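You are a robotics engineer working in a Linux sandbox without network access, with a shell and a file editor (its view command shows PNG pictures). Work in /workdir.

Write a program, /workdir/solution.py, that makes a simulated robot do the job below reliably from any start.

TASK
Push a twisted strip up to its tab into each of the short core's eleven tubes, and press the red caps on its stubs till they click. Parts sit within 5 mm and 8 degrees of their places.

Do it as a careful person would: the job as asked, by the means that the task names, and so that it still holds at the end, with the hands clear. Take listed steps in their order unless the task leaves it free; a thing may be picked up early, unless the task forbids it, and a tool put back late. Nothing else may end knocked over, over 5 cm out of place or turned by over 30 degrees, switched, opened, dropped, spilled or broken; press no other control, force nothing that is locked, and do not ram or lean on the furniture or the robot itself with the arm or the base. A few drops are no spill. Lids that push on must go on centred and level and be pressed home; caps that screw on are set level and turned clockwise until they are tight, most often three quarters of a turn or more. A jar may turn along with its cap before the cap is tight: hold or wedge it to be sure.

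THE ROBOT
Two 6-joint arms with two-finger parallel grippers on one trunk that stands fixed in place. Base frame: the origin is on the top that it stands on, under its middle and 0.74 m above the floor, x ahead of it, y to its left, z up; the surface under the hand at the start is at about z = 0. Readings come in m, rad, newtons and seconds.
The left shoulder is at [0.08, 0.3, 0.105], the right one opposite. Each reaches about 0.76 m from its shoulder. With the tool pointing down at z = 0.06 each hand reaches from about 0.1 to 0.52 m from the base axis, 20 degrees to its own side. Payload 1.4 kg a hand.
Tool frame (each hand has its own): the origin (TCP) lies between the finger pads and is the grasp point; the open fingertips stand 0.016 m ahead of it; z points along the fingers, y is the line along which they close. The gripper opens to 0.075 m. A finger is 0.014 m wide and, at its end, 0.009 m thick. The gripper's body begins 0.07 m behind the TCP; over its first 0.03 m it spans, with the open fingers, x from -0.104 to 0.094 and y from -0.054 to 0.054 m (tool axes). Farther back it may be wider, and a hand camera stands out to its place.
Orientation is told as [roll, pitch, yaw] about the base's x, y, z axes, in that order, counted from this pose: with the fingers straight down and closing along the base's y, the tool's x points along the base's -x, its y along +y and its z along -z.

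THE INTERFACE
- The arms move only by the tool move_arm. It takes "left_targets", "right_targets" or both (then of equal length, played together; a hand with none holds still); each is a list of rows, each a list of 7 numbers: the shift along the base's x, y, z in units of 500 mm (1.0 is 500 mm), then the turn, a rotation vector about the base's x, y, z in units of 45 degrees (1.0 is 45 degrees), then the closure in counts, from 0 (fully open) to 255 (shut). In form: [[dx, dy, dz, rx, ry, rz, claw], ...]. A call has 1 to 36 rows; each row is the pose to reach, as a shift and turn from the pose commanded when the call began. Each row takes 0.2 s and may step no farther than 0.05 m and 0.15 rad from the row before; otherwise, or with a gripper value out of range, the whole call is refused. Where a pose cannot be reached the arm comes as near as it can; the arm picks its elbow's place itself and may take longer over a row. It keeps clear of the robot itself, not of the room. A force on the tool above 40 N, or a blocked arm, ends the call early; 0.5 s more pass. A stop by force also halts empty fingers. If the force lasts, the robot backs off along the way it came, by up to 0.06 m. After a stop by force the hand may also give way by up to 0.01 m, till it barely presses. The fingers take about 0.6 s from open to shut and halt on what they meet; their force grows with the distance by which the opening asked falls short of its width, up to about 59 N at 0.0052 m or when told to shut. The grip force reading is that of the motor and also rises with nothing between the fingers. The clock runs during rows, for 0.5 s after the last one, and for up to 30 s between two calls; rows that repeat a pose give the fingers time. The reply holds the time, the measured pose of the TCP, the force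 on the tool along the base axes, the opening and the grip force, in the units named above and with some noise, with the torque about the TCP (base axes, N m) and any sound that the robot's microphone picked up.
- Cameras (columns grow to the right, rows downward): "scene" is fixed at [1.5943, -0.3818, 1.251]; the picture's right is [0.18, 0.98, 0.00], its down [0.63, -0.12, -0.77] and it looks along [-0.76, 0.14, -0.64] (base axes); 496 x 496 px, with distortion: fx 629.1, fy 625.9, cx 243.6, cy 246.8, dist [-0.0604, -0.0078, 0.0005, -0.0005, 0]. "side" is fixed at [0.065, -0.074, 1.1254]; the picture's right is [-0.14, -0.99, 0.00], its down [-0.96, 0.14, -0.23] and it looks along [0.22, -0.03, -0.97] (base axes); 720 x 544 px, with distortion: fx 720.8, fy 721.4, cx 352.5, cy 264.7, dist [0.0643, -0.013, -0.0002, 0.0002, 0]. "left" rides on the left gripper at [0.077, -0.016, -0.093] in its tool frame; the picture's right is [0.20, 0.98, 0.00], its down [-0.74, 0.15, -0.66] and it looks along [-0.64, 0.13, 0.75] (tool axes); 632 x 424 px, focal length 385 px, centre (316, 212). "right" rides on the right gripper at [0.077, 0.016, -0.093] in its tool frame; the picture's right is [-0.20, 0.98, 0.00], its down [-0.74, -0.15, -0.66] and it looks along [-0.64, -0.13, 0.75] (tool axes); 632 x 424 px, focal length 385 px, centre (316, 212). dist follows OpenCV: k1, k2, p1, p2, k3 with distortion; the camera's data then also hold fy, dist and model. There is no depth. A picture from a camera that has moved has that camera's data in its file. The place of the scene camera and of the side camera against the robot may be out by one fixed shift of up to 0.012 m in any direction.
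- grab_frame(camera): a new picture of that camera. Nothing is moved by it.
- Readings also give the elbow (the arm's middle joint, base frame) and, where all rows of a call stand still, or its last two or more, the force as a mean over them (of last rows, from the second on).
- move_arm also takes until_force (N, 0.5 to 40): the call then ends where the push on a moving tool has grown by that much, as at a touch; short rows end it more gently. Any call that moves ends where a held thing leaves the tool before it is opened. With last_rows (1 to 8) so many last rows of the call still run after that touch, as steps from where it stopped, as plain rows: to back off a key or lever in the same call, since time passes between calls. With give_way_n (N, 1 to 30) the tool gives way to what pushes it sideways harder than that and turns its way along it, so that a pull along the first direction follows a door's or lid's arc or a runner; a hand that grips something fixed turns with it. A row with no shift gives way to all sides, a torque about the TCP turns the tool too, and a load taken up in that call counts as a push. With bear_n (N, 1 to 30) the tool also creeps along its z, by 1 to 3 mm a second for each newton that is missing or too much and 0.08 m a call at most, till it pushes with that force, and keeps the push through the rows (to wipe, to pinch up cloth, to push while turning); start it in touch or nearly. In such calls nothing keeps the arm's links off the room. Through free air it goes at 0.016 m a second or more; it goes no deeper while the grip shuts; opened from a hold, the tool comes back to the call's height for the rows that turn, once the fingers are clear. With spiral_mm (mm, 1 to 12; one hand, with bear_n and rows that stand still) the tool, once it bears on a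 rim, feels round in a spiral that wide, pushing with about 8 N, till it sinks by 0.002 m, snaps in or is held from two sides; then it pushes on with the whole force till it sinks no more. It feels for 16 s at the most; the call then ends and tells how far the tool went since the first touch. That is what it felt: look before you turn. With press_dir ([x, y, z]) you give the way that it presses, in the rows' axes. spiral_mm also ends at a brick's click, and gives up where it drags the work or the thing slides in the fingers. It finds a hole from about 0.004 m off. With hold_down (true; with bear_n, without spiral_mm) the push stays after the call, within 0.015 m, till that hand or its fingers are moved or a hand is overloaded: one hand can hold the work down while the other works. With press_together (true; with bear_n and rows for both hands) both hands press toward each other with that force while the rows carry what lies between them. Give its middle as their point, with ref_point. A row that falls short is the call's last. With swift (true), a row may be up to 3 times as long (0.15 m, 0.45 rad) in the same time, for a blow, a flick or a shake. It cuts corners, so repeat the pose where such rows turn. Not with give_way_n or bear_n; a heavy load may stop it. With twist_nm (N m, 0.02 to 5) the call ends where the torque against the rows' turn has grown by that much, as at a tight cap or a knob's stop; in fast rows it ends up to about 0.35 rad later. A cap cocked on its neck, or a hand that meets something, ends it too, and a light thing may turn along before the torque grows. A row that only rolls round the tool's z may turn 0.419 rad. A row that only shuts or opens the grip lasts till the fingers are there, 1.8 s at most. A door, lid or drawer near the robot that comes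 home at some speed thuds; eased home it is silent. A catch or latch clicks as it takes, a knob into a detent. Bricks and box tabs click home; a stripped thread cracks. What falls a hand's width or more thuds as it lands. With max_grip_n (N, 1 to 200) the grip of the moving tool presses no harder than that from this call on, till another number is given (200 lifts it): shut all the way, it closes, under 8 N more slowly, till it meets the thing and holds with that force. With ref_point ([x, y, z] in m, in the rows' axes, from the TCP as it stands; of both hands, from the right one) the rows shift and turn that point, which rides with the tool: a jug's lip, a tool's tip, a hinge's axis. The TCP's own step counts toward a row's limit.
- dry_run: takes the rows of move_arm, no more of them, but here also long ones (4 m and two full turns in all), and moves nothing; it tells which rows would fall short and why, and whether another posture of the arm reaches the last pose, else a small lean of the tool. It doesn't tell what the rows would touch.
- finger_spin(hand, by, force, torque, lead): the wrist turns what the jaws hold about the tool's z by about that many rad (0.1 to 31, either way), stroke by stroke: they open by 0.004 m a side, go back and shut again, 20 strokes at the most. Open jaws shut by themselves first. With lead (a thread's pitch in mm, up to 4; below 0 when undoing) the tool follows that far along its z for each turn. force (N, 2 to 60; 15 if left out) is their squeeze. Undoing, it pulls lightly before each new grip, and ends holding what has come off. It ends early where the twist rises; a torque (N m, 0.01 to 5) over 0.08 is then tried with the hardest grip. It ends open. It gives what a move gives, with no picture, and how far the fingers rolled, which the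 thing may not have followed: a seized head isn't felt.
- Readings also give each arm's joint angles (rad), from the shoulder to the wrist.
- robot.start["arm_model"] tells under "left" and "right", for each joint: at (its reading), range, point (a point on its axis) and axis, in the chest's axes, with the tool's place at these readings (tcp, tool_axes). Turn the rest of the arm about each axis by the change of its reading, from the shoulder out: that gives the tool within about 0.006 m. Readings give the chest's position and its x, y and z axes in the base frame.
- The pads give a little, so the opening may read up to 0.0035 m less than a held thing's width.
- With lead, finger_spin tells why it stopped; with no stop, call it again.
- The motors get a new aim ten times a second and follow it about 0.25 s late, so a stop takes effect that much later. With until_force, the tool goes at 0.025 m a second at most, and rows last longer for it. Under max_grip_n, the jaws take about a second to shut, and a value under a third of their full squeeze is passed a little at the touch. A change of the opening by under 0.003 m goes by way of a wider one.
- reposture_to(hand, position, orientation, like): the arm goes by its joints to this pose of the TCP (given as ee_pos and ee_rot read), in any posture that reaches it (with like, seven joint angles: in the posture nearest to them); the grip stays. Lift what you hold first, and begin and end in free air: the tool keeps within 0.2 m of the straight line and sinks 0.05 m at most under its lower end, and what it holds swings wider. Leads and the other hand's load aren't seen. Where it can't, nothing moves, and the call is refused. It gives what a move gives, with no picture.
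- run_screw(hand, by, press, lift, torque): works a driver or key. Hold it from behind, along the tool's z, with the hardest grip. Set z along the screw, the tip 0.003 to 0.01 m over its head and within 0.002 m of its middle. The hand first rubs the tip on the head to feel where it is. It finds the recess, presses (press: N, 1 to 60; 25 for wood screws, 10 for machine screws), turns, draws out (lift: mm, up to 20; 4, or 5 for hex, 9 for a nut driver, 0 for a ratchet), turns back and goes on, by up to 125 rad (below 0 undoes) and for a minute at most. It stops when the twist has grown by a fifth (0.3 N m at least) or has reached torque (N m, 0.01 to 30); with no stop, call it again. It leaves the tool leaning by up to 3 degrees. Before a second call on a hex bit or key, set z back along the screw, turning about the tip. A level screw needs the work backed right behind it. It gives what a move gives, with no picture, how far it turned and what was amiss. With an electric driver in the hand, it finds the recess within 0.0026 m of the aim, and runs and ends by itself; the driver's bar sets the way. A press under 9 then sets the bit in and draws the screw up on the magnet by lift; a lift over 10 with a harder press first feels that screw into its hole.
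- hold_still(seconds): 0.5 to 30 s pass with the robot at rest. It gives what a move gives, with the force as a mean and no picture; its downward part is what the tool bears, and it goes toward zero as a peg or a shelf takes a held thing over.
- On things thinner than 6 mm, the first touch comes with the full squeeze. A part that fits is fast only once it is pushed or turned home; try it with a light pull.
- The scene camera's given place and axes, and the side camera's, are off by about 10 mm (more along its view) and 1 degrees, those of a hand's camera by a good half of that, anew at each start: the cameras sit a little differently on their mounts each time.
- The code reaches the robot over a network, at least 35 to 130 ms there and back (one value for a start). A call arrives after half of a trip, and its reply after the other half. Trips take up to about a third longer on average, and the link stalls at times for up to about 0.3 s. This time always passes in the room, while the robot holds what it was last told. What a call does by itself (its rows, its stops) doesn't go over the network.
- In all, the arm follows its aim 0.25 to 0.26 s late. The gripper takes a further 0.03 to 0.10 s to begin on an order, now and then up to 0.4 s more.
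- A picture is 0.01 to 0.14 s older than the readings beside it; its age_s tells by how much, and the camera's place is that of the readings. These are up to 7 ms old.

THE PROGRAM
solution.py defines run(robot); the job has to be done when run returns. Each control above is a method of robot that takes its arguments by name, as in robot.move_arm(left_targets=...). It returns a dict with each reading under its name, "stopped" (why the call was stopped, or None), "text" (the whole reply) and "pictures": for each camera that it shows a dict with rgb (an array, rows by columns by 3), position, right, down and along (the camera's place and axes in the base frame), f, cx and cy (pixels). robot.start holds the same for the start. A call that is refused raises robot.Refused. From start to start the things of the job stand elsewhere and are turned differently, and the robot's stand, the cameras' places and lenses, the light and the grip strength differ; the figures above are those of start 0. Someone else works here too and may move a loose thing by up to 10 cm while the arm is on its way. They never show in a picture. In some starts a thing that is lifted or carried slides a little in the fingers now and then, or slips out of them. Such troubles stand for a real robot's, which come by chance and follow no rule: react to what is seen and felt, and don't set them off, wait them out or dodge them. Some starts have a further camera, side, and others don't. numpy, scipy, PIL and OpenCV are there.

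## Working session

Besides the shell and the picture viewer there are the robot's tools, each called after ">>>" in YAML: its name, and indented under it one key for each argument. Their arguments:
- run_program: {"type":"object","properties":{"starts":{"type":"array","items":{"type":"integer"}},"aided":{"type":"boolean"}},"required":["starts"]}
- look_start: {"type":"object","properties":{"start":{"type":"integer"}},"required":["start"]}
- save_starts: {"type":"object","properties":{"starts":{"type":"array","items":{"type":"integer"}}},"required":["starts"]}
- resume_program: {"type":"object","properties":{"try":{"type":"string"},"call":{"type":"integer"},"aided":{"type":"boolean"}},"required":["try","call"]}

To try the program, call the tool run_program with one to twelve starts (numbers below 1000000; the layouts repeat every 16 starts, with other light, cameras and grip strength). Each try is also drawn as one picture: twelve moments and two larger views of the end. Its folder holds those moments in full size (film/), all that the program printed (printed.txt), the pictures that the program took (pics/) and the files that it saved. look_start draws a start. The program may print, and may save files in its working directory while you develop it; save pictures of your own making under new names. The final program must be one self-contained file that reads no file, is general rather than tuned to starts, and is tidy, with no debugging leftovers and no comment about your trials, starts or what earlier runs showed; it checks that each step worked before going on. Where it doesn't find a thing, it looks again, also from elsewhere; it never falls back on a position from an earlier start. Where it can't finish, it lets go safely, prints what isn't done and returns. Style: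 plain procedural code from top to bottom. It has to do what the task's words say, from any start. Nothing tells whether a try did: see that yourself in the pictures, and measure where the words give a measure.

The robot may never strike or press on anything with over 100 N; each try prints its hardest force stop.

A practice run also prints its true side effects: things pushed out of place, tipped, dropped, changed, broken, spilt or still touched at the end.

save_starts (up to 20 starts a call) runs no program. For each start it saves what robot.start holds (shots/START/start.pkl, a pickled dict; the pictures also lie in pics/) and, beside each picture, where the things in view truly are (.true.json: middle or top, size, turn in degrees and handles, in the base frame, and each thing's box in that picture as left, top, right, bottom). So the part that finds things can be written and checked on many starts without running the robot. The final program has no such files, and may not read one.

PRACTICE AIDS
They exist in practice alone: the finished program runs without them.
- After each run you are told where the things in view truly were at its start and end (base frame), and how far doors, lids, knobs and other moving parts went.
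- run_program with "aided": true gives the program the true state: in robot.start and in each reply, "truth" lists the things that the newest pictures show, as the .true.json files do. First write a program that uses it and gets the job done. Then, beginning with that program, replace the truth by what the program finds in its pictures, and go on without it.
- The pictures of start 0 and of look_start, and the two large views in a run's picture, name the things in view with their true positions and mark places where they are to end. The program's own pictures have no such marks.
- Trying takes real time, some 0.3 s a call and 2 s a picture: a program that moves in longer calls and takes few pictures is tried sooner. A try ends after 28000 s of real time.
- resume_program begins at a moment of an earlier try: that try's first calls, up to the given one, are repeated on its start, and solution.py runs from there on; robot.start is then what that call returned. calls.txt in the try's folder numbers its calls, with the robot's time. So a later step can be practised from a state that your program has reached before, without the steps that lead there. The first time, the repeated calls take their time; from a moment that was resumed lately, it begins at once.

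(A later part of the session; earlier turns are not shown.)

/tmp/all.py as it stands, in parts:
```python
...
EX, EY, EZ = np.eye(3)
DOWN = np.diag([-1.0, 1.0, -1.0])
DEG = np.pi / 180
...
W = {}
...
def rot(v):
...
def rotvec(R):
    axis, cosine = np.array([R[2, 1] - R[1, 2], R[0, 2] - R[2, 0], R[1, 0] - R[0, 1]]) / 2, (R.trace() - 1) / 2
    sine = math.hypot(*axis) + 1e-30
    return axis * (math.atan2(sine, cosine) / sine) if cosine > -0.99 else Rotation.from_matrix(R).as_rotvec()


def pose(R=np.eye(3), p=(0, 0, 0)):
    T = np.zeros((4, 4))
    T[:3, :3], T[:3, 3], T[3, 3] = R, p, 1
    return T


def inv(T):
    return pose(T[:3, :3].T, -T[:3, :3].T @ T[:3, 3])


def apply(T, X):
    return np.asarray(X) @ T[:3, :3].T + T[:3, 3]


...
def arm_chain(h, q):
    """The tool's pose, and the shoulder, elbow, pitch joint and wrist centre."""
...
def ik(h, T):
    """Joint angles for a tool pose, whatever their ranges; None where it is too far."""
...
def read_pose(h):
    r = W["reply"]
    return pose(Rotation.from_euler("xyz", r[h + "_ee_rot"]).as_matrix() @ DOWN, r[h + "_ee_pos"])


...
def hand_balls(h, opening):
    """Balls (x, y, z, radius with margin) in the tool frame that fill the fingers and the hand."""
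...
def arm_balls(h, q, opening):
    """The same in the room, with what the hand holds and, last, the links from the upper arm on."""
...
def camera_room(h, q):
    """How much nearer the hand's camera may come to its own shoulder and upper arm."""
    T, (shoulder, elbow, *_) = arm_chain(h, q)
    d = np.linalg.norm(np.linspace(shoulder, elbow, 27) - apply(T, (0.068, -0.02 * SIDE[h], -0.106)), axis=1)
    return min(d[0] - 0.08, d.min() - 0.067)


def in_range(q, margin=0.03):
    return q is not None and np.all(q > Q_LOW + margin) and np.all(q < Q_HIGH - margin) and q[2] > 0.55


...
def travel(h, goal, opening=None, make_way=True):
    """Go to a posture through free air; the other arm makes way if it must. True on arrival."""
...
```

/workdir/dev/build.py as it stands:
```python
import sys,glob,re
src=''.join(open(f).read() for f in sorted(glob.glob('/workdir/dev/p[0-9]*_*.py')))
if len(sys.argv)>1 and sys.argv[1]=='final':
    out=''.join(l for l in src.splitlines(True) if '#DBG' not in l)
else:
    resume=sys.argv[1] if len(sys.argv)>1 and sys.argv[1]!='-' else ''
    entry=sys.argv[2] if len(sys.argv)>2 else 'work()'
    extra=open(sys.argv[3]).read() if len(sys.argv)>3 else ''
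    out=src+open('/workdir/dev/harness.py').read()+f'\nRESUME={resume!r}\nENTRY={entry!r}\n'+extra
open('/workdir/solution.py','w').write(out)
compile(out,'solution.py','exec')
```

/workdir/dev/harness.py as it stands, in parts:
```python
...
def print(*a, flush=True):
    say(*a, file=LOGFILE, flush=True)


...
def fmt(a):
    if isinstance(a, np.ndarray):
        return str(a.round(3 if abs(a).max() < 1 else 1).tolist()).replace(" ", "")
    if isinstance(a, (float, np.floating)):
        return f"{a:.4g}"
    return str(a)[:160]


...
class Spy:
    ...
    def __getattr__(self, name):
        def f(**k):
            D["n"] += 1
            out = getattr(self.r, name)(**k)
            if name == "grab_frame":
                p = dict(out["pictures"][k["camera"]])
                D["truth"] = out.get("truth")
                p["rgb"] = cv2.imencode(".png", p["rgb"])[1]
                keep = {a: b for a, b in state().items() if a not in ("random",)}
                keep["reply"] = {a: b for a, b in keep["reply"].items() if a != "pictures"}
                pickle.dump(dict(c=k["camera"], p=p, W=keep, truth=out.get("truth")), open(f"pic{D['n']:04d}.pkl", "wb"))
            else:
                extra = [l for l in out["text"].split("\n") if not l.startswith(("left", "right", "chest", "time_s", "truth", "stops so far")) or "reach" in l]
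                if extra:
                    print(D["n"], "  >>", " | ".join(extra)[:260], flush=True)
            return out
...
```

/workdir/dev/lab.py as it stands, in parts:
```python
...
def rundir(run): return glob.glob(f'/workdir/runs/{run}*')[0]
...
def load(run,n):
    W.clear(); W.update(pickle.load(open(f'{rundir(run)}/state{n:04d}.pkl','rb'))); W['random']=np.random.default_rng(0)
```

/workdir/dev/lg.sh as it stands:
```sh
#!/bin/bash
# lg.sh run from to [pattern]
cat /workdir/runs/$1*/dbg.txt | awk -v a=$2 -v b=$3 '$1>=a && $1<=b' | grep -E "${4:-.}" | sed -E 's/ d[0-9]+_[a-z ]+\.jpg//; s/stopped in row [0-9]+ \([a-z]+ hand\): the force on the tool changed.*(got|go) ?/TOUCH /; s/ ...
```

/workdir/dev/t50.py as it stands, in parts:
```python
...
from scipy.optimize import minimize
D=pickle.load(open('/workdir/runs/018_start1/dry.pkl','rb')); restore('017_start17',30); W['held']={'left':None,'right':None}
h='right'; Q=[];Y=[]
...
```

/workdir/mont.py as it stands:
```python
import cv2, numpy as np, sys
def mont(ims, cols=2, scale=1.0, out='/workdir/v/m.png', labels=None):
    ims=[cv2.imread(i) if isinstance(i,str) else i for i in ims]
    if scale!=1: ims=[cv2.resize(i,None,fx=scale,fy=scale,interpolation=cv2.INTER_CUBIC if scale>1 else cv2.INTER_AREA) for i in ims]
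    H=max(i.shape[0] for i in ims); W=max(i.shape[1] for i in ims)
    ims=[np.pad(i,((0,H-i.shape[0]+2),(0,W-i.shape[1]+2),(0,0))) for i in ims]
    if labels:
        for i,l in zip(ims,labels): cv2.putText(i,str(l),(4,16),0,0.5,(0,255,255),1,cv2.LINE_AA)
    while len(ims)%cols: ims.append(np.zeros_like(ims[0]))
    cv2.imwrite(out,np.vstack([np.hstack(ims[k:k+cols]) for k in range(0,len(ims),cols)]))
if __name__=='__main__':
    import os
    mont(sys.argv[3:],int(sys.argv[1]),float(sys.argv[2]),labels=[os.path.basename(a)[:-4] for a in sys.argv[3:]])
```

```bash
cd /workdir/runs/043_start115; python /workdir/mont.py 2 0.6 d0053_close.jpg d0055_scan.jpg d0067_close.jpg d0069_scan.jpg; sed -i 's/l.startswith(("left", "right", "chest", "time_s", "truth", "stops so far"))/l.startswith(("left", "right", "chest", "head", "time_s", "truth", "stops so far"))/' /workdir/dev/harness.py; grep -n "head" /workdir/dev/harness.py; head -c 600 calls.txt
```

```text
58:        dbg("  strip", s["T"][:3, 3], heading(s["T"]) / DEG, roll_of(s["T"]) / DEG, round(s["support"]), s["whole"])
93:                extra = [l for l in out["text"].split("\n") if not l.startswith(("left", "right", "chest", "head", "time_s", "truth", "stops so far")) or "reach" in l]
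1 1.8 s move_arm
2 4.2 s move_arm
3 6.9 s move_arm
4 9.2 s move_arm
5 9.3 s grab_frame
6 14.6 s move_arm
7 14.7 s grab_frame
8 23.0 s move_arm
9 23.1 s grab_frame
10 28.0 s move_arm
11 28.1 s grab_frame
12 33.7 s move_arm
13 33.7 s grab_frame
14 36.7 s move_arm
15 36.8 s grab_frame
16 41.6 s move_arm
17 43.8 s move_arm
18 43.9 s grab_frame
19 49.9 s move_arm
20 50.0 s grab_frame
21 56.5 s move_arm
22 56.6 s grab_frame
23 62.0 s move_arm
24 62.1 s grab_frame
25 68.2 s move_arm
26 68.3 s grab_frame
27 72.8 s move_arm
28 72.9 s grab_frame
29 78.5 s move_arm
30 78.6 s grab_frame
31 84.0 s move_arm
```

View /workdir/v/m.png

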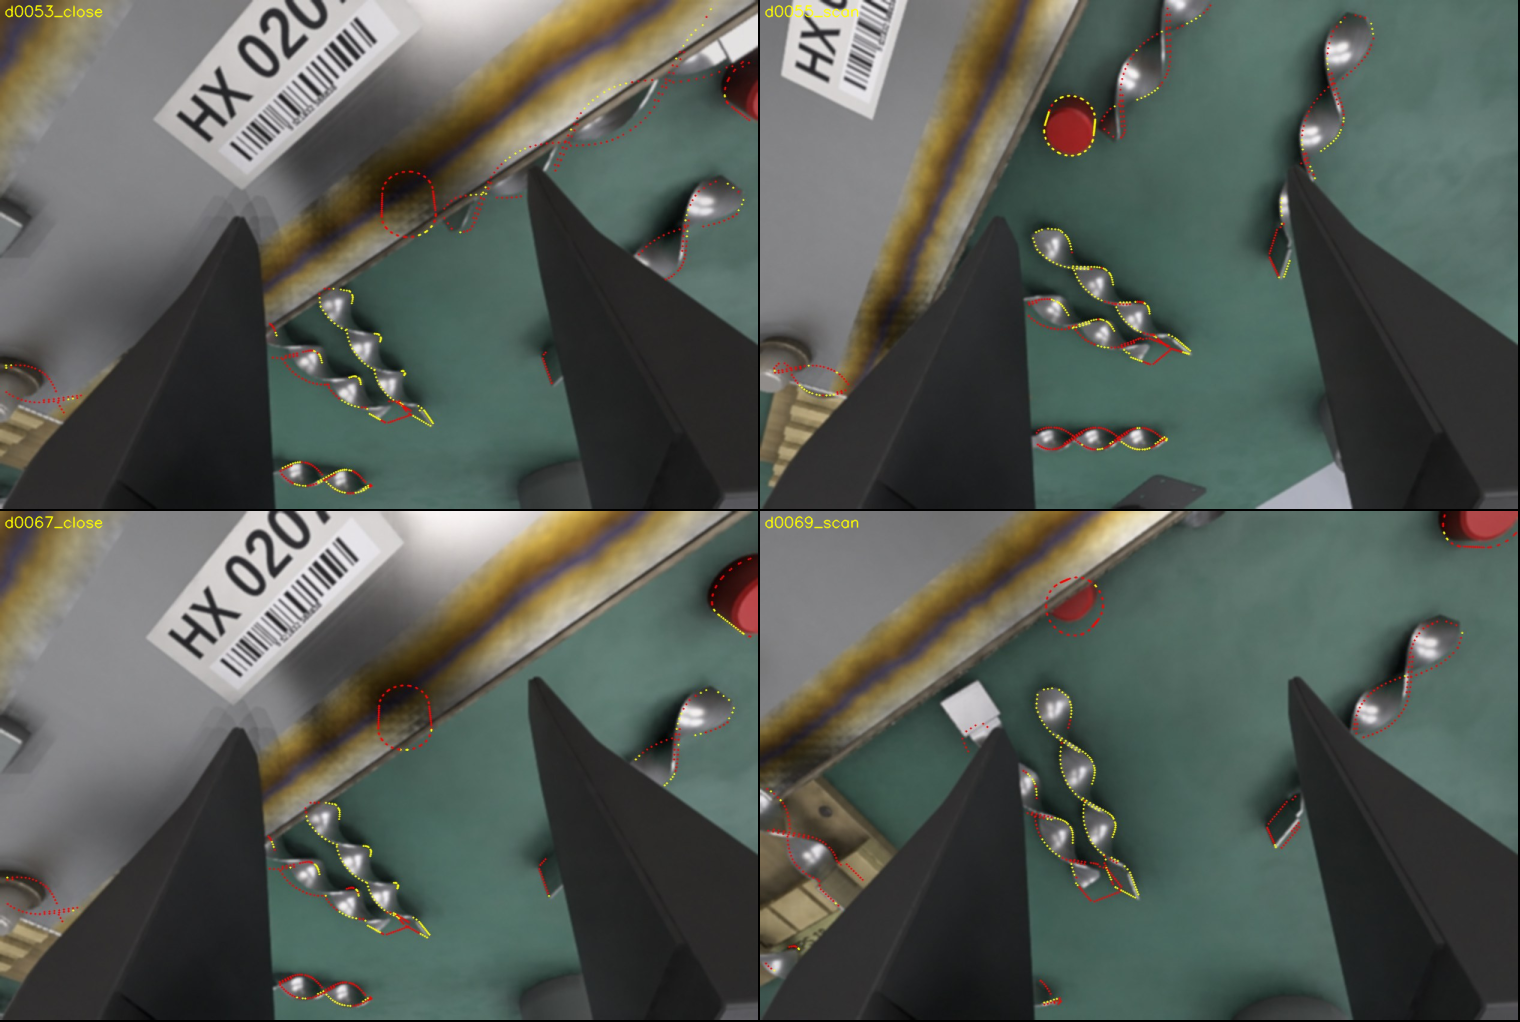

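```bash
cd /workdir/dev; W=200 ./lg.sh 043_start117 340 385 | grep -v head; echo ...;  W=200 ./lg.sh 043_start117 620 700 "chose|laid|>>|plan" | grep -v "head.*]$"; grep -E "^(356|675) " ../runs/043_start117/dbg.txt; W=200 ./lg.sh 043_start117 0 999 "laid"; W=200 ./lg.sh 043_start117 150 160 | grep -v "head.*]$"
```

```text
340 tab held True 0.0007 [0.0,-1.5,0.2,0.2,-0.2,-0.3] 
341 squared True [-4.5, -0.5, 8.8] [1.4,0.1,-0.9,0.1,0.7,0.2] 
345 tab True 0.9208 [0.1,1.8,-1.4,2.0,-0.0,0.0] [(0.359, 0.043, 2)]
345 sim 687.1 real 635 cpu 177
345 chose 5 right [0.326,-0.254,0.03] 1.728 1.922 True 
347 close True 238.6 [0.325,-0.254,0.03] 0.8408 -0.04496
347 plan -0.0007906 (-0.063, 0, -3, 1, 0.003, 0.014, 0) True 
351 down 0.5337 [0.02,0.338,-0.0] [-0.4, 0.1, 5.5] 
352 at grasp [0.223,0.332,-0.897,-0.058,-0.172,0.071] 
353 shut 0.0009 59.6 True [-0.6,-0.2,-1.3,-0.2,-0.2,-0.3] 
356   >> right OOR: row 2 (row 2: the arm would meet the robot's body; short by 0.004 m and 0.0 rad)
356 give up True [0.153,-0.202,0.064] 
360   >> right OOR: row 1 (row 1: the arm would meet the robot's body; short by 0.008 m and 0.0 rad)
368 sim 733.5 real 676 cpu 191
368 chose 5 right [0.323,-0.346,0.011] 46.11 0.334 True 
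370 close True 195.8 [0.324,-0.345,0.01] 46.36 1.156
370 plan -6.524e-05 (-0.063, 0, 5, -1, 0.007, 0.014, 1) True 
373 down -0.505 [-0.543,-0.284,0.025] [-0.1, -1.0, 0.1] 
374 at grasp [-0.317,0.018,0.554,-0.11,-0.059,-0.087] 
375 shut 0.0012 60.2 True [-0.265,-0.048,0.535,-0.118,0.052,-0.092] 
380 down -0.1394 [0.441,-0.898,0.0] [-0.3, 2.4, 12.3] 
381 laid [0.18,-0.13,0.01] -86.34 4.071e-13 0.0012 
383 sim 769.5 real 699 cpu 195
383 chose 5 left [0.18,-0.13,0.01] -86.34 4.071e-13 False 
...
623 chose 9 right [0.216,-0.049,0.011] -83.4 -72.09 True 
625 plan 0.0005378 (-0.063, 0, 5, -1, 0.005, 0.034, -75) True 
637 laid [0.253,-0.445,0.007] 19.71 -74.98 0.0009 
639 chose 9 right [0.253,-0.445,0.007] 19.71 -74.98 False 
643 plan -0.001114 (-0.063, 0, 15, 1, 0.005, 0.015, 1) False 
672 chose 10 right [0.165,-0.281,0.015] 117.9 -5.542 True 
674 plan 0.002697 (-0.063, -16, 15, -1, 0.001, 0.026, -31) True 
675   >> right OOR: row 12 (row 12: the arm would meet the robot's body; short by 0.009 m and 0.105 rad)
675 chose 10 right [0.158,-0.265,0.009] -63.03 -46.89 True 
677 plan 0.0007875 (-0.063, -16, 5, -1, 0.001, 0.026, -30) True 
678   >> right OOR: row 28 (row 28: the arm would meet the robot's body; short by 0.004 m and 0.07 rad)
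678 chose 10 right [0.158,-0.268,0.009] -62.91 -45.63 True 
680 plan 0.001491 (-0.063, -16, -3, -1, 0.003, 0.026, -31) True 
682   >> right OOR: row 2 (row 2: the arm would meet the robot's body; short by 0.017 m and 0.017 rad)
683 chose 10 right [0.158,-0.267,0.009] -63.2 -46.9 True 
685 plan -0.0007222 (-0.063, -16, 15, -1, 0.001, 0.026, -30) True 
686   >> right OOR: row 27 (row 27: the arm would meet the robot's body; short by 0.003 m and 0.052 rad)
686 chose 10 right [0.158,-0.269,0.01] -63 -46.4 True 
688 plan 0.000229 None None 
688 chose 10 right [0.16,-0.268,0.01] -63.3 -48.07 True 
690 plan -0.0002574 (-0.063, -8, -3, -1, 0.003, 0.029, -38) True 
691   >> right OOR: row 20 (row 20: the arm would meet the robot's body; short by 0.004 m and 0.052 rad)
691 chose 10 right [0.158,-0.267,0.01] -62.93 -46.01 True 
693 plan -0.0009838 (-0.063, -16, 15, -1, 0.001, 0.026, -31) True 
694   >> right OOR: row 19 (row 19: the arm would meet the robot's body; short by 0.006 m and 0.087 rad)
694 chose 10 right [0.16,-0.268,0.011] -63.4 -46.64 True 
696 plan 0.001906 (-0.063, -16, -3, -1, 0.001, 0.027, -32) True 
697   >> right OOR: row 4 (row 4: the arm would meet the robot's body; short by 0.023 m and 0.122 rad)
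356   >> right hand out of reach, approached as far as the arm can: row 2 (row 2: the arm would meet the robot's body; short by 0.004 m and 0.0 rad)
356 give up True [0.153,-0.202,0.064] 
675   >> right hand out of reach, approached as far as the arm can: row 12 (row 12: the arm would meet the robot's body; short by 0.009 m and 0.105 rad)
675 checkpoint; sim 1325.6 real 1229 cpu 325
675 chose 10 right [0.158,-0.265,0.009] -63.03 -46.89 True 
66 laid [0.253,0.221,0.009] 8.283 0 0.0226 
172 laid [0.251,0.062,0.009] -84.49 22.06 0.0026 
284 laid [0.134,0.449,0.007] 117.7 -58.89 0.0079 
303 laid [0.151,-0.12,0.007] -99.31 88.6 0.0225 
381 laid [0.18,-0.13,0.01] -86.34 4.071e-13 0.0012 
538 laid [0.219,0.066,0.007] -104.6 73.15 0.0074 
552 laid [0.17,-0.116,0.007] -122 72.46 0.0076 
637 laid [0.253,-0.445,0.007] 19.71 -74.98 0.0009 
152 tab True 0.9313 [0.6,0.6,-1.5,-0.4,-0.0,-0.0] [(0.359, 0.043, 0)]
152 sim 319.9 real 318 cpu 85
152 chose 2 left [0.304,0.056,0.009] -94.43 45.96 True 
155 close True 184.7 [0.304,0.057,0.009] -94.55 46.38
155 plan -0.0002452 (-0.0, 24, -3, 1, 0.003, 0.02, 22) True 
157   >> the force on the tool passed its limit at 55 N 
158 sim 351.3 real 351 cpu 106
158 chose 2 left [0.304,0.057,0.009] -94.55 46.38 True 
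160 close True 182.4 [0.303,0.056,0.009] -94.57 46.06
160 plan -0.0001586 (-0.0, 24, -3, 1, 0.003, 0.02, 22) True 
```

```bash
cd /workdir/dev; cat > /tmp/x.py <<'E'
def find_everything():
    return True
def report():
    pass
def work():
    rng = np.random.default_rng(1)
    h = "right"
    W["cal"][24:] = (2.0, 0, 0)
    data = []
    travel(h, ik(h, pose(DOWN, (0.25, -0.3, 0.08))), 0.03)
    start = read_pose(h)
    def rows(Ts):
        return [[*(2 * (A - start)[:3, 3]), *(rotvec(A[:3, :3] @ start[:3, :3].T) / (45 * DEG)), 150] for A in Ts]
    while len(data) < 700:
        p = rng.uniform((0.05, -0.48, 0.0), (0.26, 0.0, 0.12))
        R = rot(EZ * rng.uniform(-3.1, 3.1)) @ DOWN @ rot(-EY * rng.uniform(-30, 40) * DEG) @ rot(EX * rng.uniform(-30, 30) * DEG)
        T = pose(R, p)
        q = ik(h, T)
        if not in_range(q, 0.06):
            continue
        balls = arm_balls(h, q, 0.03); X, r = balls[:, :3], balls[:, 3]
        column = np.min(np.hypot(X[:, 0], X[:, 1]) - 0.08 - r)
        feet = np.min(np.maximum(np.hypot(X[:, 0] - 0.05, abs(X[:, 1]) - 0.3) - 0.071, X[:, 2] - 0.135) - r)
        upper_arm = np.linspace(*arm_chain(h, q)[1][:2], 12); hand = len(hand_balls(h, 0.03))
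        own = min(np.min(cdist(X[:hand], upper_arm[4:]).min(1) - r[:hand]) - 0.044, camera_room(h, q) + 0.004)
        c = min(column, feet, own)
        if not -0.008 < c < 0.02:
            continue
        try:
            out = W["robot"].r.dry_run(right_targets=rows([T]))
            text = out["text"]
        except W["robot"].Refused as e:
            text = "REF " + str(e)
        data.append((q, (column, feet, own), text))
        if len(data) < 12:
            print(fmt(q), fmt(np.array((column, feet, own))), text[:300])
    pickle.dump(data, open("dry.pkl", "wb"))
E
python build.py - 'work()' /tmp/x.py
```

```text
(no output)
```

>>> run_program:
  starts: [117]
  aided: true

```text
start 117: the program ran to its end; ended at 49 s after 705 calls; force stops 0; side effects: none; picture: runs/044_start117/film.png
truly, at the start (base frame, m): tabbed strip middle [0.309, 0.477, 0.03], turned 0.0 degrees; tabbed strip middle [0.182, 0.242, 0.009], turned -100.0 degrees; tabbed strip middle [0.309, 0.411, 0.03], turned 0.0 degrees; tabbed strip middle [0.186, 0.412, 0.009], turned 90.0 degrees; tabbed strip middle [0.228, 0.544, 0.009], turned 6.0 degrees; tabbed strip middle [0.292, 0.054, 0.009], turned -95.0 degrees; tabbed strip middle [0.162, 0.034, 0.009], turned -32.0 degrees; tabbed strip middle [0.173, -0.091, 0.01], turned -160.0 degrees; tabbed strip middle [0.201, -0.136, 0.019], turned -13.0 degrees; tabbed strip middle [0.307, -0.347, 0.01], turned 45.0 degrees; tabbed strip middle [0.309, -0.256, 0.03], turned 0.0 degrees; red dust cap middle [0.167, 0.055, 0.01], turned 141.0 degrees; red dust cap middle [0.287, 0.182, 0.01], turned -26.0 degrees; leaflet middle [0.579, 0.076, 0.133], turned -91.0 degrees
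truly, at the end (base frame, m): tabbed strip middle [0.309, 0.477, 0.03], turned 0.0 degrees; tabbed strip middle [0.182, 0.242, 0.009], turned -100.0 degrees; tabbed strip middle [0.309, 0.411, 0.03], turned 0.0 degrees; tabbed strip middle [0.186, 0.412, 0.009], turned 90.0 degrees; tabbed strip middle [0.228, 0.544, 0.009], turned 6.0 degrees; tabbed strip middle [0.292, 0.054, 0.009], turned -95.0 degrees; tabbed strip middle [0.162, 0.034, 0.009], turned -32.0 degrees; tabbed strip middle [0.173, -0.091, 0.01], turned -160.0 degrees; tabbed strip middle [0.201, -0.136, 0.019], turned -13.0 degrees; tabbed strip middle [0.307, -0.347, 0.01], turned 45.0 degrees; tabbed strip middle [0.309, -0.256, 0.03], turned 0.0 degrees; red dust cap middle [0.167, 0.055, 0.01], turned 141.0 degrees; red dust cap middle [0.287, 0.182, 0.01], turned -26.0 degrees; leaflet middle [0.579, 0.076, 0.133], turned -91.0 degrees
```

```bash
cd /workdir/runs/044*; cut -c1-420 dbg.txt | head -30
```

```text
1 empty {'left': (0.0001, 45.3), 'right': (0.0002, 46.1)} 
[0.8,-0.1,2.4,0.9,-0.4,1.1] [0.001,0.03,0.109] every row is in reach
[0.5,-0.5,2.4,1.0,0.1,1.4] [0.073,0.016,0.112] every row is in reach
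[1.0,-0.2,2.2,1.1,0.1,1.8] [-0.001,0.028,0.122] every row is in reach
[0.6,-0.6,2.7,0.8,0.4,-1.6] [0.139,0.005,0.091] every row is in reach
[1.1,-0.2,2.6,1.0,0.5,-1.3] [0.062,0.004,0.077] right hand would fall short: row 1 (row 1: the arm would meet the robot's body; short by 0.003 m and 0.105 rad; no clear posture reaches the last pose from here; it does with the tool turned by [-0.192, 0.14, -0.122] rad about the base axes)
[-0.3,-0.5,2.3,1.0,-0.3,-0.9] [0.142,0.017,0.052] every row is in reach
[0.2,-0.5,2.8,0.7,-0.6,1.0] [0.074,-0.0,0.065] every row is in reach
[1.3,-0.3,2.4,1.2,0.1,-1.7] [0.008,0.023,0.071] every row is in reach
[-0.7,-0.4,2.3,1.3,-0.1,1.0] [0.122,0.017,0.053] every row is in reach
[0.6,-0.3,2.4,1.1,0.1,-0.7] [0.141,0.008,0.028] every row is in reach
[1.1,-0.6,2.5,0.6,0.1,0.6] [0.042,0.01,0.059] every row is in reach
5 checkpoint; sim 49.3 real 131 cpu 8
```

```bash
cd /workdir/dev; cat > /tmp/t1.py <<'E'
exec(open('/workdir/dev/lab.py').read())
import re
load('044_start117',5)
data=pickle.load(open(rundir('044_start117')+'/dry.pkl','rb'))
bad=[d for d in data if 'body' in d[2]]
print(len(data),len(bad),set(re.sub(r'[-\d.]+','',d[2])[:70] for d in data))
for q,c,t in sorted(bad,key=lambda d:-min(d[1]))[:45]:
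    T,(s,e,w,c3)=arm_chain('right',q)
    print(q.round(2),np.round(c,3),re.search(r'short by (.*?rad)',t).group(1),T[:3,3].round(3))
E
python /tmp/t1.py
```

```text
700 79 {"right hand would fall short: row  (row : the arm would meet the robot'", 'right hand would fall short: row  (row : joint  at its end ( is at the', 'every row is in reach'}
[ 1.17 -0.46  2.69  0.57  0.3   0.71] [0.047 0.02  0.049] 0.021 m and 0.07 rad [ 0.15  -0.139  0.001]
[ 1.16 -0.49  2.66  0.64 -0.2  -0.96] [0.024 0.018 0.034] 0.146 m and 1.484 rad [ 0.139 -0.129  0.011]
[-1.01 -0.5   2.42  1.06  0.29 -0.63] [0.085 0.017 0.025] 0.124 m and 0.279 rad [ 0.076 -0.461  0.08 ]
[-1.2  -0.39  2.62  0.71 -0.29 -0.98] [0.101 0.017 0.032] 0.151 m and 0.297 rad [ 0.136 -0.461  0.005]
[-0.5  -0.18  2.44  1.29  0.13 -1.39] [0.165 0.017 0.055] 0.013 m and 0.07 rad [ 0.116 -0.405  0.044]
[-1.65 -0.53  2.28  1.29  0.11  1.56] [0.075 0.016 0.077] 0.114 m and 1.449 rad [ 0.073 -0.465  0.106]
[-1.54 -0.23  2.53  1.09 -0.21  1.4 ] [0.141 0.016 0.077] 0.02 m and 0.367 rad [ 0.141 -0.418  0.026]
[ 1.12  0.01  2.38  1.23 -0.33 -1.87] [0.015 0.031 0.071] 0.017 m and 0.244 rad [ 0.105 -0.173  0.008]
[ 0.99 -0.46  2.65  0.85  0.57  1.07] [0.062 0.014 0.046] 0.017 m and 0.087 rad [ 0.184 -0.216  0.012]
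[-1.2  -0.58  2.58  0.74 -0.52 -0.99] [0.059 0.013 0.031] 0.109 m and 0.401 rad [ 0.176 -0.463  0.051]
[-1.62 -0.13  2.3   1.43 -0.17  1.74] [0.166 0.012 0.046] 0.084 m and 1.361 rad [ 0.125 -0.428  0.069]
[-1.1  -0.32  2.36  1.31  0.23  1.26] [0.12  0.011 0.052] 0.013 m and 0.175 rad [ 0.117 -0.403  0.061]
[-1.25 -0.    2.3   1.3   0.17  0.43] [0.2   0.011 0.011] 0.058 m and 0.506 rad [ 0.082 -0.398  0.054]
[-1.66 -0.62  2.39  1.13  0.17  1.48] [0.057 0.011 0.087] 0.127 m and 1.536 rad [ 0.059 -0.474  0.091]
[ 0.65 -0.63  2.57  0.84 -0.59 -0.96] [0.071 0.01  0.01 ] 0.107 m and 1.082 rad [ 0.16  -0.145  0.06 ]
[-1.15 -0.51  2.55  1.05 -0.35 -1.37] [0.077 0.009 0.04 ] 0.118 m and 0.279 rad [ 0.133 -0.422  0.034]
[-1.39 -0.62  2.61  0.86 -0.41 -1.56] [0.048 0.008 0.071] 0.158 m and 0.401 rad [ 0.119 -0.476  0.04 ]
[-1.5  -0.63  2.31  1.03 -0.12 -0.33] [0.047 0.01  0.008] 0.15 m and 0.75 rad [ 0.079 -0.476  0.116]
[ 1.18 -0.3   2.55  0.84 -0.15 -0.8 ] [0.021 0.008 0.011] 0.127 m and 1.257 rad [ 0.125 -0.16   0.007]
[-1.69 -0.33  2.44  1.23 -0.68 -1.4 ] [0.119 0.008 0.017] 0.144 m and 0.611 rad [ 0.116 -0.429  0.056]
[ 0.46 -0.69  2.69  0.65 -0.37 -0.84] [0.123 0.007 0.013] 0.063 m and 0.768 rad [ 0.215 -0.19   0.036]
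[-1.67 -0.69  2.52  1.08 -0.48 -1.84] [0.045 0.007 0.078] 0.175 m and 0.419 rad [ 0.083 -0.474  0.072]
[-0.68 -0.26  2.57  1.11 -0.04 -1.62] [0.147 0.006 0.072] 0.014 m and 0.07 rad [ 0.12  -0.397  0.005]
[-0.36 -0.13  2.4   1.36  0.   -1.12] [0.173 0.006 0.037] 0.003 m and 0.017 rad [ 0.124 -0.367  0.053]
[-1.79  0.19  2.26  1.16 -0.13  0.14] [0.217 0.007 0.005] 0.103 m and 0.873 rad [ 0.059 -0.429  0.021]
[-1.07  0.02  2.51  1.12  0.03 -1.21] [0.203 0.005 0.053] 0.153 m and 0.349 rad [ 0.061 -0.397  0.002]
[-1.   -0.72  2.66  0.87 -0.19 -1.16] [0.047 0.005 0.029] 0.124 m and 0.279 rad [ 0.139 -0.439  0.035]
[ 1.07 -0.32  2.47  1.15 -0.12  0.5 ] [0.058 0.005 0.028] 0.054 m and 0.157 rad [ 0.071 -0.193  0.044]
[ 1.06 -0.22  2.64  1.01  0.46 -1.33] [0.062 0.004 0.077] 0.003 m and 0.105 rad [ 0.207 -0.267  0.025]
[-1.29 -0.16  2.31  1.38  0.16  0.62] [0.16  0.003 0.03 ] 0.041 m and 0.419 rad [ 0.084 -0.388  0.071]
[-1.67 -0.15  2.56  1.04 -0.3   1.64] [0.164 0.003 0.083] 0.095 m and 1.518 rad [ 0.139 -0.431  0.012]
[-1.54 -0.12  2.32  0.97 -0.31 -0.67] [0.169 0.003 0.027] 0.179 m and 0.681 rad [ 0.09  -0.477  0.032]
[-0.86 -0.75  2.82  0.34 -0.18 -0.81] [0.059 0.003 0.039] 0.108 m and 0.436 rad [ 0.203 -0.47   0.03 ]
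[ 0.92 -0.4   2.46  1.18  0.06  1.03] [0.039 0.002 0.056] 0.012 m and 0.017 rad [ 0.107 -0.192  0.047]
[ 1.32 -0.52  2.59  0.99 -0.48 -1.34] [0.002 0.005 0.028] 0.093 m and 1.012 rad [ 0.057 -0.154  0.028]
[ 1.22 -0.17  2.43  1.2   0.05  0.61] [0.021 0.002 0.034] 0.052 m and 0.175 rad [ 0.076 -0.206  0.039]
[-1.31 -0.25  2.42  1.24 -0.11  0.57] [0.135 0.001 0.032] 0.006 m and 0.087 rad [ 0.124 -0.378  0.054]
[ 1.07 -0.67  2.78  0.6   0.18 -0.83] [0.066 0.001 0.016] 0.09 m and 1.187 rad [ 0.194 -0.184  0.014]
[-1.09 -0.45  2.4   1.08 -0.02 -0.84] [0.091 0.    0.032] 0.115 m and 0.14 rad [ 0.104 -0.447  0.064]
[-1.59 -0.31  2.29  1.13 -0.29 -0.42] [0.123 0.007 0.   ] 0.147 m and 0.785 rad [ 0.088 -0.457  0.075]
[-1.52 -0.22  2.23  1.12  0.03 -0.17] [0.143 0.017 0.   ] 0.15 m and 0.785 rad [ 0.057 -0.47   0.072]
[-0.89 -0.34  2.61  0.57 -0.46 -0.67] [ 0.123 -0.     0.023] 0.066 m and 0.262 rad [ 0.223 -0.422  0.009]
[-1.27  0.04  2.37  1.15  0.31  0.45] [ 0.205 -0.001  0.014] 0.082 m and 0.628 rad [ 0.062 -0.412  0.025]
[ 1.53 -0.55  2.68  0.91  0.23 -1.75] [ 0.004 -0.001  0.089] 0.085 m and 1.344 rad [ 0.147 -0.149  0.029]
[-1.5  -0.7   2.48  1.16 -0.23 -1.47] [ 0.033 -0.001  0.057] 0.168 m and 0.227 rad [ 0.065 -0.446  0.072]
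```

```bash
cd /workdir/dev; cat > /tmp/t1.py <<'E'
exec(open('/workdir/dev/lab.py').read())
import re,collections
load('044_start117',5)
data=pickle.load(open(rundir('044_start117')+'/dry.pkl','rb'))
print(collections.Counter(re.sub(r'[-\d.]+','',d[2].split(';')[2] if d[2].count(';')>1 else d[2])[:90] for d in data))
bad=[d for d in data if 'no clear posture' in d[2]]
for q,c,t in sorted(bad,key=lambda d:-min(d[1]))[:45]:
    T,(s,e,w,c3)=arm_chain('right',q)
    b=arm_balls('right',q,0.03); X,r=b[:,:3],b[:,3]
    f=np.maximum(np.hypot(X[:, 0] - 0.05, abs(X[:, 1]) - 0.3) - 0.071, X[:, 2] - 0.135) - r
    k=f.argmin()
    print(q.round(2),np.round(c,3),re.search(r'short by (.*?rad)',t).group(1),T[:3,3].round(3),k-len(b),b[k].round(3),apply(inv(T),X[k]).round(3))
E
python /tmp/t1.py
```

```text
Counter({'every row is in reach': 617, ' another posture of the arm reaches the last pose)': 43, ' no clear posture reaches the last pose from here': 21, ' no clear posture reaches the last pose from here)': 19})
[-0.5  -0.18  2.44  1.29  0.13 -1.39] [0.165 0.017 0.055] 0.013 m and 0.07 rad [ 0.116 -0.405  0.044] -22 [ 0.135 -0.37   0.131  0.022] [-0.022  0.04  -0.083]
[-1.54 -0.23  2.53  1.09 -0.21  1.4 ] [0.141 0.016 0.077] 0.02 m and 0.367 rad [ 0.141 -0.418  0.026] -29 [ 0.074 -0.406  0.102  0.022] [-0.044 -0.04  -0.083]
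[ 1.12  0.01  2.38  1.23 -0.33 -1.87] [0.015 0.031 0.071] 0.017 m and 0.244 rad [ 0.105 -0.173  0.008] -13 [ 0.069 -0.281  0.211  0.045] [-0.084  0.176 -0.126]
[-1.1  -0.32  2.36  1.31  0.23  1.26] [0.12  0.011 0.052] 0.013 m and 0.175 rad [ 0.117 -0.403  0.061] -21 [ 0.114 -0.382  0.15   0.022] [ 0.    -0.04  -0.083]
[-1.25 -0.    2.3   1.3   0.17  0.43] [0.2   0.011 0.011] 0.058 m and 0.506 rad [ 0.082 -0.398  0.054] -14 [ 0.145 -0.356  0.18   0.034] [ 0.09   0.018 -0.115]
[-0.68 -0.26  2.57  1.11 -0.04 -1.62] [0.147 0.006 0.072] 0.014 m and 0.07 rad [ 0.12  -0.397  0.005] -26 [ 0.132 -0.357  0.098  0.022] [-0.044  0.04  -0.083]
[-0.36 -0.13  2.4   1.36  0.   -1.12] [0.173 0.006 0.037] 0.003 m and 0.017 rad [ 0.124 -0.367  0.053] -72 [ 0.114 -0.353  0.106  0.006] [ 0.008  0.038 -0.04 ]
[-1.07  0.02  2.51  1.12  0.03 -1.21] [0.203 0.005 0.053] 0.153 m and 0.349 rad [ 0.061 -0.397  0.002] -184 [ 0.062 -0.375 -0.002  0.   ] [-0.006  0.018  0.013]
[ 1.07 -0.32  2.47  1.15 -0.12  0.5 ] [0.058 0.005 0.028] 0.054 m and 0.157 rad [ 0.071 -0.193  0.044] -21 [ 0.107 -0.221  0.124  0.022] [-0.    -0.04  -0.083]
[ 1.06 -0.22  2.64  1.01  0.46 -1.33] [0.062 0.004 0.077] 0.003 m and 0.105 rad [ 0.207 -0.267  0.025] -30 [ 0.113 -0.226  0.072  0.022] [-0.066  0.04  -0.083]
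[-1.29 -0.16  2.31  1.38  0.16  0.62] [0.16  0.003 0.03 ] 0.041 m and 0.419 rad [ 0.084 -0.388  0.071] -174 [ 0.068 -0.372  0.067  0.   ] [ 0.008 -0.018  0.013]
[-1.67 -0.15  2.56  1.04 -0.3   1.64] [0.164 0.003 0.083] 0.095 m and 1.518 rad [ 0.139 -0.431  0.012] -37 [ 0.036 -0.395  0.078  0.022] [-0.088 -0.04  -0.083]
[ 0.92 -0.4   2.46  1.18  0.06  1.03] [0.039 0.002 0.056] 0.012 m and 0.017 rad [ 0.107 -0.192  0.047] -21 [ 0.104 -0.222  0.134  0.022] [ 0.    -0.04  -0.083]
[ 1.32 -0.52  2.59  0.99 -0.48 -1.34] [0.002 0.005 0.028] 0.093 m and 1.012 rad [ 0.057 -0.154  0.028] -18 [ 0.076 -0.205  0.103  0.022] [ 0.     0.04  -0.083]
[ 1.22 -0.17  2.43  1.2   0.05  0.61] [0.021 0.002 0.034] 0.052 m and 0.175 rad [ 0.076 -0.206  0.039] -14 [-0.    -0.206  0.164  0.034] [ 0.09   0.018 -0.115]
[-1.31 -0.25  2.42  1.24 -0.11  0.57] [0.135 0.001 0.032] 0.006 m and 0.087 rad [ 0.124 -0.378  0.054] -38 [ 0.083 -0.373  0.114  0.008] [ 0.008 -0.044 -0.058]
[-0.89 -0.34  2.61  0.57 -0.46 -0.67] [ 0.123 -0.     0.023] 0.066 m and 0.262 rad [ 0.223 -0.422  0.009] -14 [ 0.089 -0.397  0.065  0.034] [ 0.09   0.018 -0.115]
[-1.27  0.04  2.37  1.15  0.31  0.45] [ 0.205 -0.001  0.014] 0.082 m and 0.628 rad [ 0.062 -0.412  0.025] -14 [ 0.137 -0.358  0.139  0.034] [ 0.09   0.018 -0.115]
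[ 1.53 -0.55  2.68  0.91  0.23 -1.75] [ 0.004 -0.001  0.089] 0.085 m and 1.344 rad [ 0.147 -0.149  0.029] -3 [ 0.065 -0.171  0.179  0.06 ] [-0.044  0.    -0.166]
[-1.14 -0.48  2.58  1.01 -0.2  -1.04] [ 0.084 -0.002  0.013] 0.139 m and 0.175 rad [ 0.108 -0.413  0.021] -18 [ 0.096 -0.379  0.106  0.022] [-0.     0.04  -0.083]
[-0.51 -0.09  2.39  1.39  0.19 -0.69] [ 0.178 -0.002  0.018] 0.023 m and 0.07 rad [ 0.093 -0.385  0.069] -72 [ 0.102 -0.355  0.115  0.006] [ 0.008  0.037 -0.04 ]
[-0.81 -0.37  2.59  1.06  0.46  1.33] [ 0.12  -0.002  0.055] 0.021 m and 0.244 rad [ 0.111 -0.405  0.013] -21 [ 0.113 -0.366  0.096  0.022] [ 0.    -0.04  -0.083]
[-1.12 -0.46  2.67  0.85  0.43  0.77] [ 0.088 -0.002  0.016] 0.073 m and 0.628 rad [ 0.075 -0.429  0.004] -15 [ 0.13  -0.354  0.095  0.028] [ 0.05 -0.   -0.12]
[-1.12 -0.29  2.45  1.23  0.16  0.57] [ 0.127 -0.003  0.018] 0.04 m and 0.384 rad [ 0.096 -0.379  0.048] -14 [ 0.152 -0.309  0.164  0.034] [ 0.09   0.018 -0.115]
[-0.58 -0.21  2.46  1.45  0.5   1.93] [ 0.158 -0.003  0.034] 0.035 m and 0.489 rad [ 0.103 -0.38   0.045] -42 [ 0.112 -0.344  0.107  0.008] [-0.007 -0.044 -0.058]
[-0.64 -0.33  2.58  1.2   0.6   1.75] [ 0.136 -0.003  0.06 ] 0.027 m and 0.349 rad [ 0.106 -0.405  0.021] -21 [ 0.123 -0.353  0.094  0.022] [ 0.    -0.04  -0.083]
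[ 1.04 -0.64  2.65  0.97 -0.64 -1.24] [ 0.029 -0.003  0.006] 0.173 m and 1.745 rad [ 0.07  -0.153  0.035] -18 [ 0.079 -0.215  0.103  0.022] [-0.     0.04  -0.083]
[-0.63 -0.4   2.35  1.39  0.15  0.63] [ 0.126 -0.003  0.025] 0.005 m and 0.052 rad [ 0.129 -0.348  0.082] -70 [ 0.102 -0.353  0.13   0.006] [ 0.008 -0.038 -0.04 ]
[ 0.49 -0.53  2.4   1.    0.17 -0.27] [ 0.161 -0.004 -0.002] 0.009 m and 0.157 rad [ 0.219 -0.26   0.079] -14 [ 0.108 -0.304  0.165  0.034] [ 0.09   0.018 -0.115]
[ 0.96 -0.45  2.39  1.36 -0.07 -0.99] [ 0.079 -0.004  0.033] 0.007 m and 0.105 rad [ 0.134 -0.24   0.075] -72 [ 0.108 -0.256  0.121  0.006] [ 0.008  0.038 -0.04 ]
[-1.92 -0.64  2.36  1.07 -0.53 -0.44] [ 0.077 -0.004 -0.001] 0.17 m and 1.047 rad [ 0.071 -0.467  0.112] -14 [ 0.038 -0.334  0.165  0.034] [ 0.09   0.018 -0.115]
[-1.6  -0.6   2.44  1.17  0.17  0.93] [ 0.057 -0.004  0.053] 0.074 m and 0.838 rad [ 0.064 -0.431  0.072] -21 [ 0.055 -0.387  0.153  0.022] [ 0.    -0.04  -0.083]
[-0.04 -0.54  2.61  1.13 -0.26 -1.54] [ 0.173 -0.005  0.043] 0.003 m and 0.052 rad [ 0.172 -0.303  0.022] -22 [ 0.138 -0.302  0.11   0.022] [-0.022  0.04  -0.083]
[-1.26 -0.39  2.43  1.4  -0.14 -1.93] [ 0.101 -0.005  0.034] 0.073 m and 0.244 rad [ 0.076 -0.409  0.054] -26 [ 0.083 -0.38   0.152  0.022] [-0.044  0.04  -0.083]
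[ 1.31 -0.38  2.37  1.39  0.25  1.08] [ 0.014 -0.006  0.033] 0.028 m and 0.07 rad [ 0.086 -0.21   0.073] -70 [ 0.08  -0.235  0.122  0.006] [ 0.008 -0.037 -0.04 ]
[-0.04 -0.57  2.7   1.03  0.29 -1.31] [ 0.173 -0.006  0.056] 0.005 m and 0.052 rad [ 0.159 -0.392  0.029] -26 [ 0.136 -0.317  0.094  0.022] [-0.044  0.04  -0.083]
[ 0.07 -0.38  2.53  1.3  -0.3  -1.77] [ 0.163 -0.006  0.045] 0.006 m and 0.105 rad [ 0.153 -0.286  0.03 ] -26 [ 0.134 -0.278  0.13   0.022] [-0.044  0.04  -0.083]
[ 1.55 -0.34  2.65  1.05  0.31 -1.34] [-0.006 -0.007  0.066] 0.028 m and 0.559 rad [ 0.154 -0.205  0.022] -30 [ 0.059 -0.214  0.083  0.022] [-0.066  0.04  -0.083]
[-0.65 -0.34  2.61  1.04  0.44  0.82] [ 0.134 -0.007  0.005] 0.032 m and 0.279 rad [ 0.105 -0.388  0.013] -21 [ 0.101 -0.37   0.104  0.022] [ 0.    -0.04  -0.083]
[-1.35 -0.4   2.46  1.36 -0.2  -1.96] [ 0.099 -0.007  0.037] 0.078 m and 0.262 rad [ 0.078 -0.41   0.046] -30 [ 0.098 -0.37   0.15   0.022] [-0.066  0.04  -0.083]
```

```bash
cd /workdir/dev; cat > /tmp/t1.py <<'E'
exec(open('/workdir/dev/lab.py').read())
import re,collections
load('044_start117',5)
data=pickle.load(open(rundir('044_start117')+'/dry.pkl','rb'))
data=[d for d in data if ('no clear posture' in d[2] or 'every row' in d[2]) and d[1][2]>0 and d[1][0]>0]
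y=np.array(['no clear' in d[2] for d in data]); print(len(y),y.sum())
B=np.array([arm_balls('right',d[0],0.03)[:-13] for d in data]); X,r=B[...,:3],B[...,3]
def auc(c): return np.mean(c[y][:,None]<c[~y][None])
res=[]
for cx,hx,hy,top,rr in itertools.product((0.04,0.05,0.06,0.07),(0,0.02,0.04,0.06),(0,0.02,0.04,0.06),(0.06,0.1,0.135,0.15,0.17,0.19),(0.0,)):
    dx=np.maximum(abs(X[...,0]-cx)-hx,0); dy=np.maximum(abs(abs(X[...,1])-0.3)-hy,0)
    R=0.075-max(hx,hy)
    c=(np.maximum(np.hypot(dx,dy)-R,X[...,2]-top)-r).min(1)
    res.append((auc(c),cx,hx,hy,top,np.sort(c[y])[-6:].round(3),np.mean(c[~y]<np.sort(c[y])[-4])))
for x in sorted(res,key=lambda x:-x[0])[:10]: print(x)
c=np.array([d[1][1] for d in data]); print(auc(c),np.sort(c[y])[-6:],np.mean(c[~y]<np.sort(c[y])[-4]))
E
python /tmp/t1.py
```

```text
595 37
(np.float64(0.969776227840744), 0.05, 0, 0.04, 0.06, array([0.026, 0.029, 0.029, 0.03 , 0.031, 0.038]), np.float64(0.0967741935483871))
(np.float64(0.9686622105976944), 0.07, 0, 0.06, 0.06, array([0.025, 0.025, 0.026, 0.029, 0.03 , 0.033]), np.float64(0.08602150537634409))
(np.float64(0.968420032936162), 0.06, 0, 0.04, 0.06, array([0.023, 0.023, 0.023, 0.024, 0.027, 0.035]), np.float64(0.08243727598566308))
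(np.float64(0.9680325486777099), 0.05, 0.02, 0.06, 0.06, array([0.023, 0.025, 0.025, 0.029, 0.03 , 0.033]), np.float64(0.08243727598566308))
(np.float64(0.967838806548484), 0.04, 0.02, 0.04, 0.06, array([0.023, 0.023, 0.023, 0.024, 0.025, 0.035]), np.float64(0.08422939068100359))
(np.float64(0.9672091446284995), 0.04, 0, 0.02, 0.06, array([0.024, 0.025, 0.025, 0.029, 0.031, 0.04 ]), np.float64(0.07706093189964158))
(np.float64(0.9670638380315799), 0.06, 0.02, 0.06, 0.06, array([0.017, 0.022, 0.023, 0.023, 0.025, 0.029]), np.float64(0.1039426523297491))
(np.float64(0.9664341761115954), 0.04, 0.04, 0.06, 0.06, array([0.017, 0.022, 0.023, 0.023, 0.025, 0.029]), np.float64(0.1039426523297491))
(np.float64(0.9655623365300785), 0.06, 0, 0.06, 0.06, array([0.029, 0.03 , 0.031, 0.036, 0.037, 0.039]), np.float64(0.09498207885304659))
(np.float64(0.965029545674707), 0.05, 0, 0.02, 0.06, array([0.018, 0.023, 0.024, 0.024, 0.026, 0.037]), np.float64(0.11827956989247312))
0.8130872808292163 [0.006 0.011 0.011 0.016 0.017 0.031] 0.4103942652329749
```

```bash
cd /workdir/dev; cat >> /tmp/t1.py <<'E'
from scipy.optimize import differential_evolution
def model(p,X,r):
    cx,R,top,x0,x1,hy,t2=p
    a=np.maximum(np.hypot(X[...,0]-cx,abs(X[...,1])-0.3)-R,X[...,2]-top)
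    d=np.stack([np.maximum(x0-X[...,0],X[...,0]-x1),abs(abs(X[...,1])-0.3)-hy,X[...,2]-t2],-1)
    b=np.linalg.norm(np.maximum(d,0),axis=-1)+np.minimum(d.max(-1),0)
    return (np.minimum(a,b)-r).min(1)
def loss(p):
    c=model(p,X,r); return 4*np.sum(np.logaddexp(0,c[y]/0.002))+np.sum(np.logaddexp(0,-c[~y]/0.002))
o=differential_evolution(loss,[(0.03,0.08),(0.04,0.09),(0.08,0.2),(-0.06,0.05),(0.08,0.16),(0.04,0.12),(0,0.12)],maxiter=40,popsize=10,seed=0,tol=1e-3)
c=model(o.x,X,r); print(o.x.round(3),o.fun,auc(c),np.sort(c[y])[-8:].round(3),np.mean(c[~y]<0))
img=np.full((900,900,3),255,np.uint8)
for b,bad in zip(B,y):
    P=b[(b[:,2]<0.05)]
    if not bad:
        for p in P: cv2.circle(img,(int(450+(p[1]+0.3)*2500),int(750-p[0]*2500)),max(int(p[3]*2500),1),(0,160,0),-1)
for b,bad in zip(B,y):
    P=b[(b[:,2]<0.05)]
    if bad and len(P):
        p=P[np.argmin(np.hypot(P[:,0]-0.06,P[:,1]+0.3)-P[:,3])]; cv2.circle(img,(int(450+(p[1]+0.3)*2500),int(750-p[0]*2500)),4,(0,0,255),-1)
cv2.circle(img,(450,int(750-0.05*2500)),int(0.071*2500),(0,0,0),1)
cv2.imwrite('/workdir/v/m.png',img)
E
python /tmp/t1.py | tail -1
```

```text
[0.057 0.06  0.115 0.05  0.098 0.11  0.056] 92.05835893463055 0.9870677128741645 [-0.002 -0.002 -0.002 -0.002  0.001  0.004  0.004  0.004] 0.03225806451612903
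```

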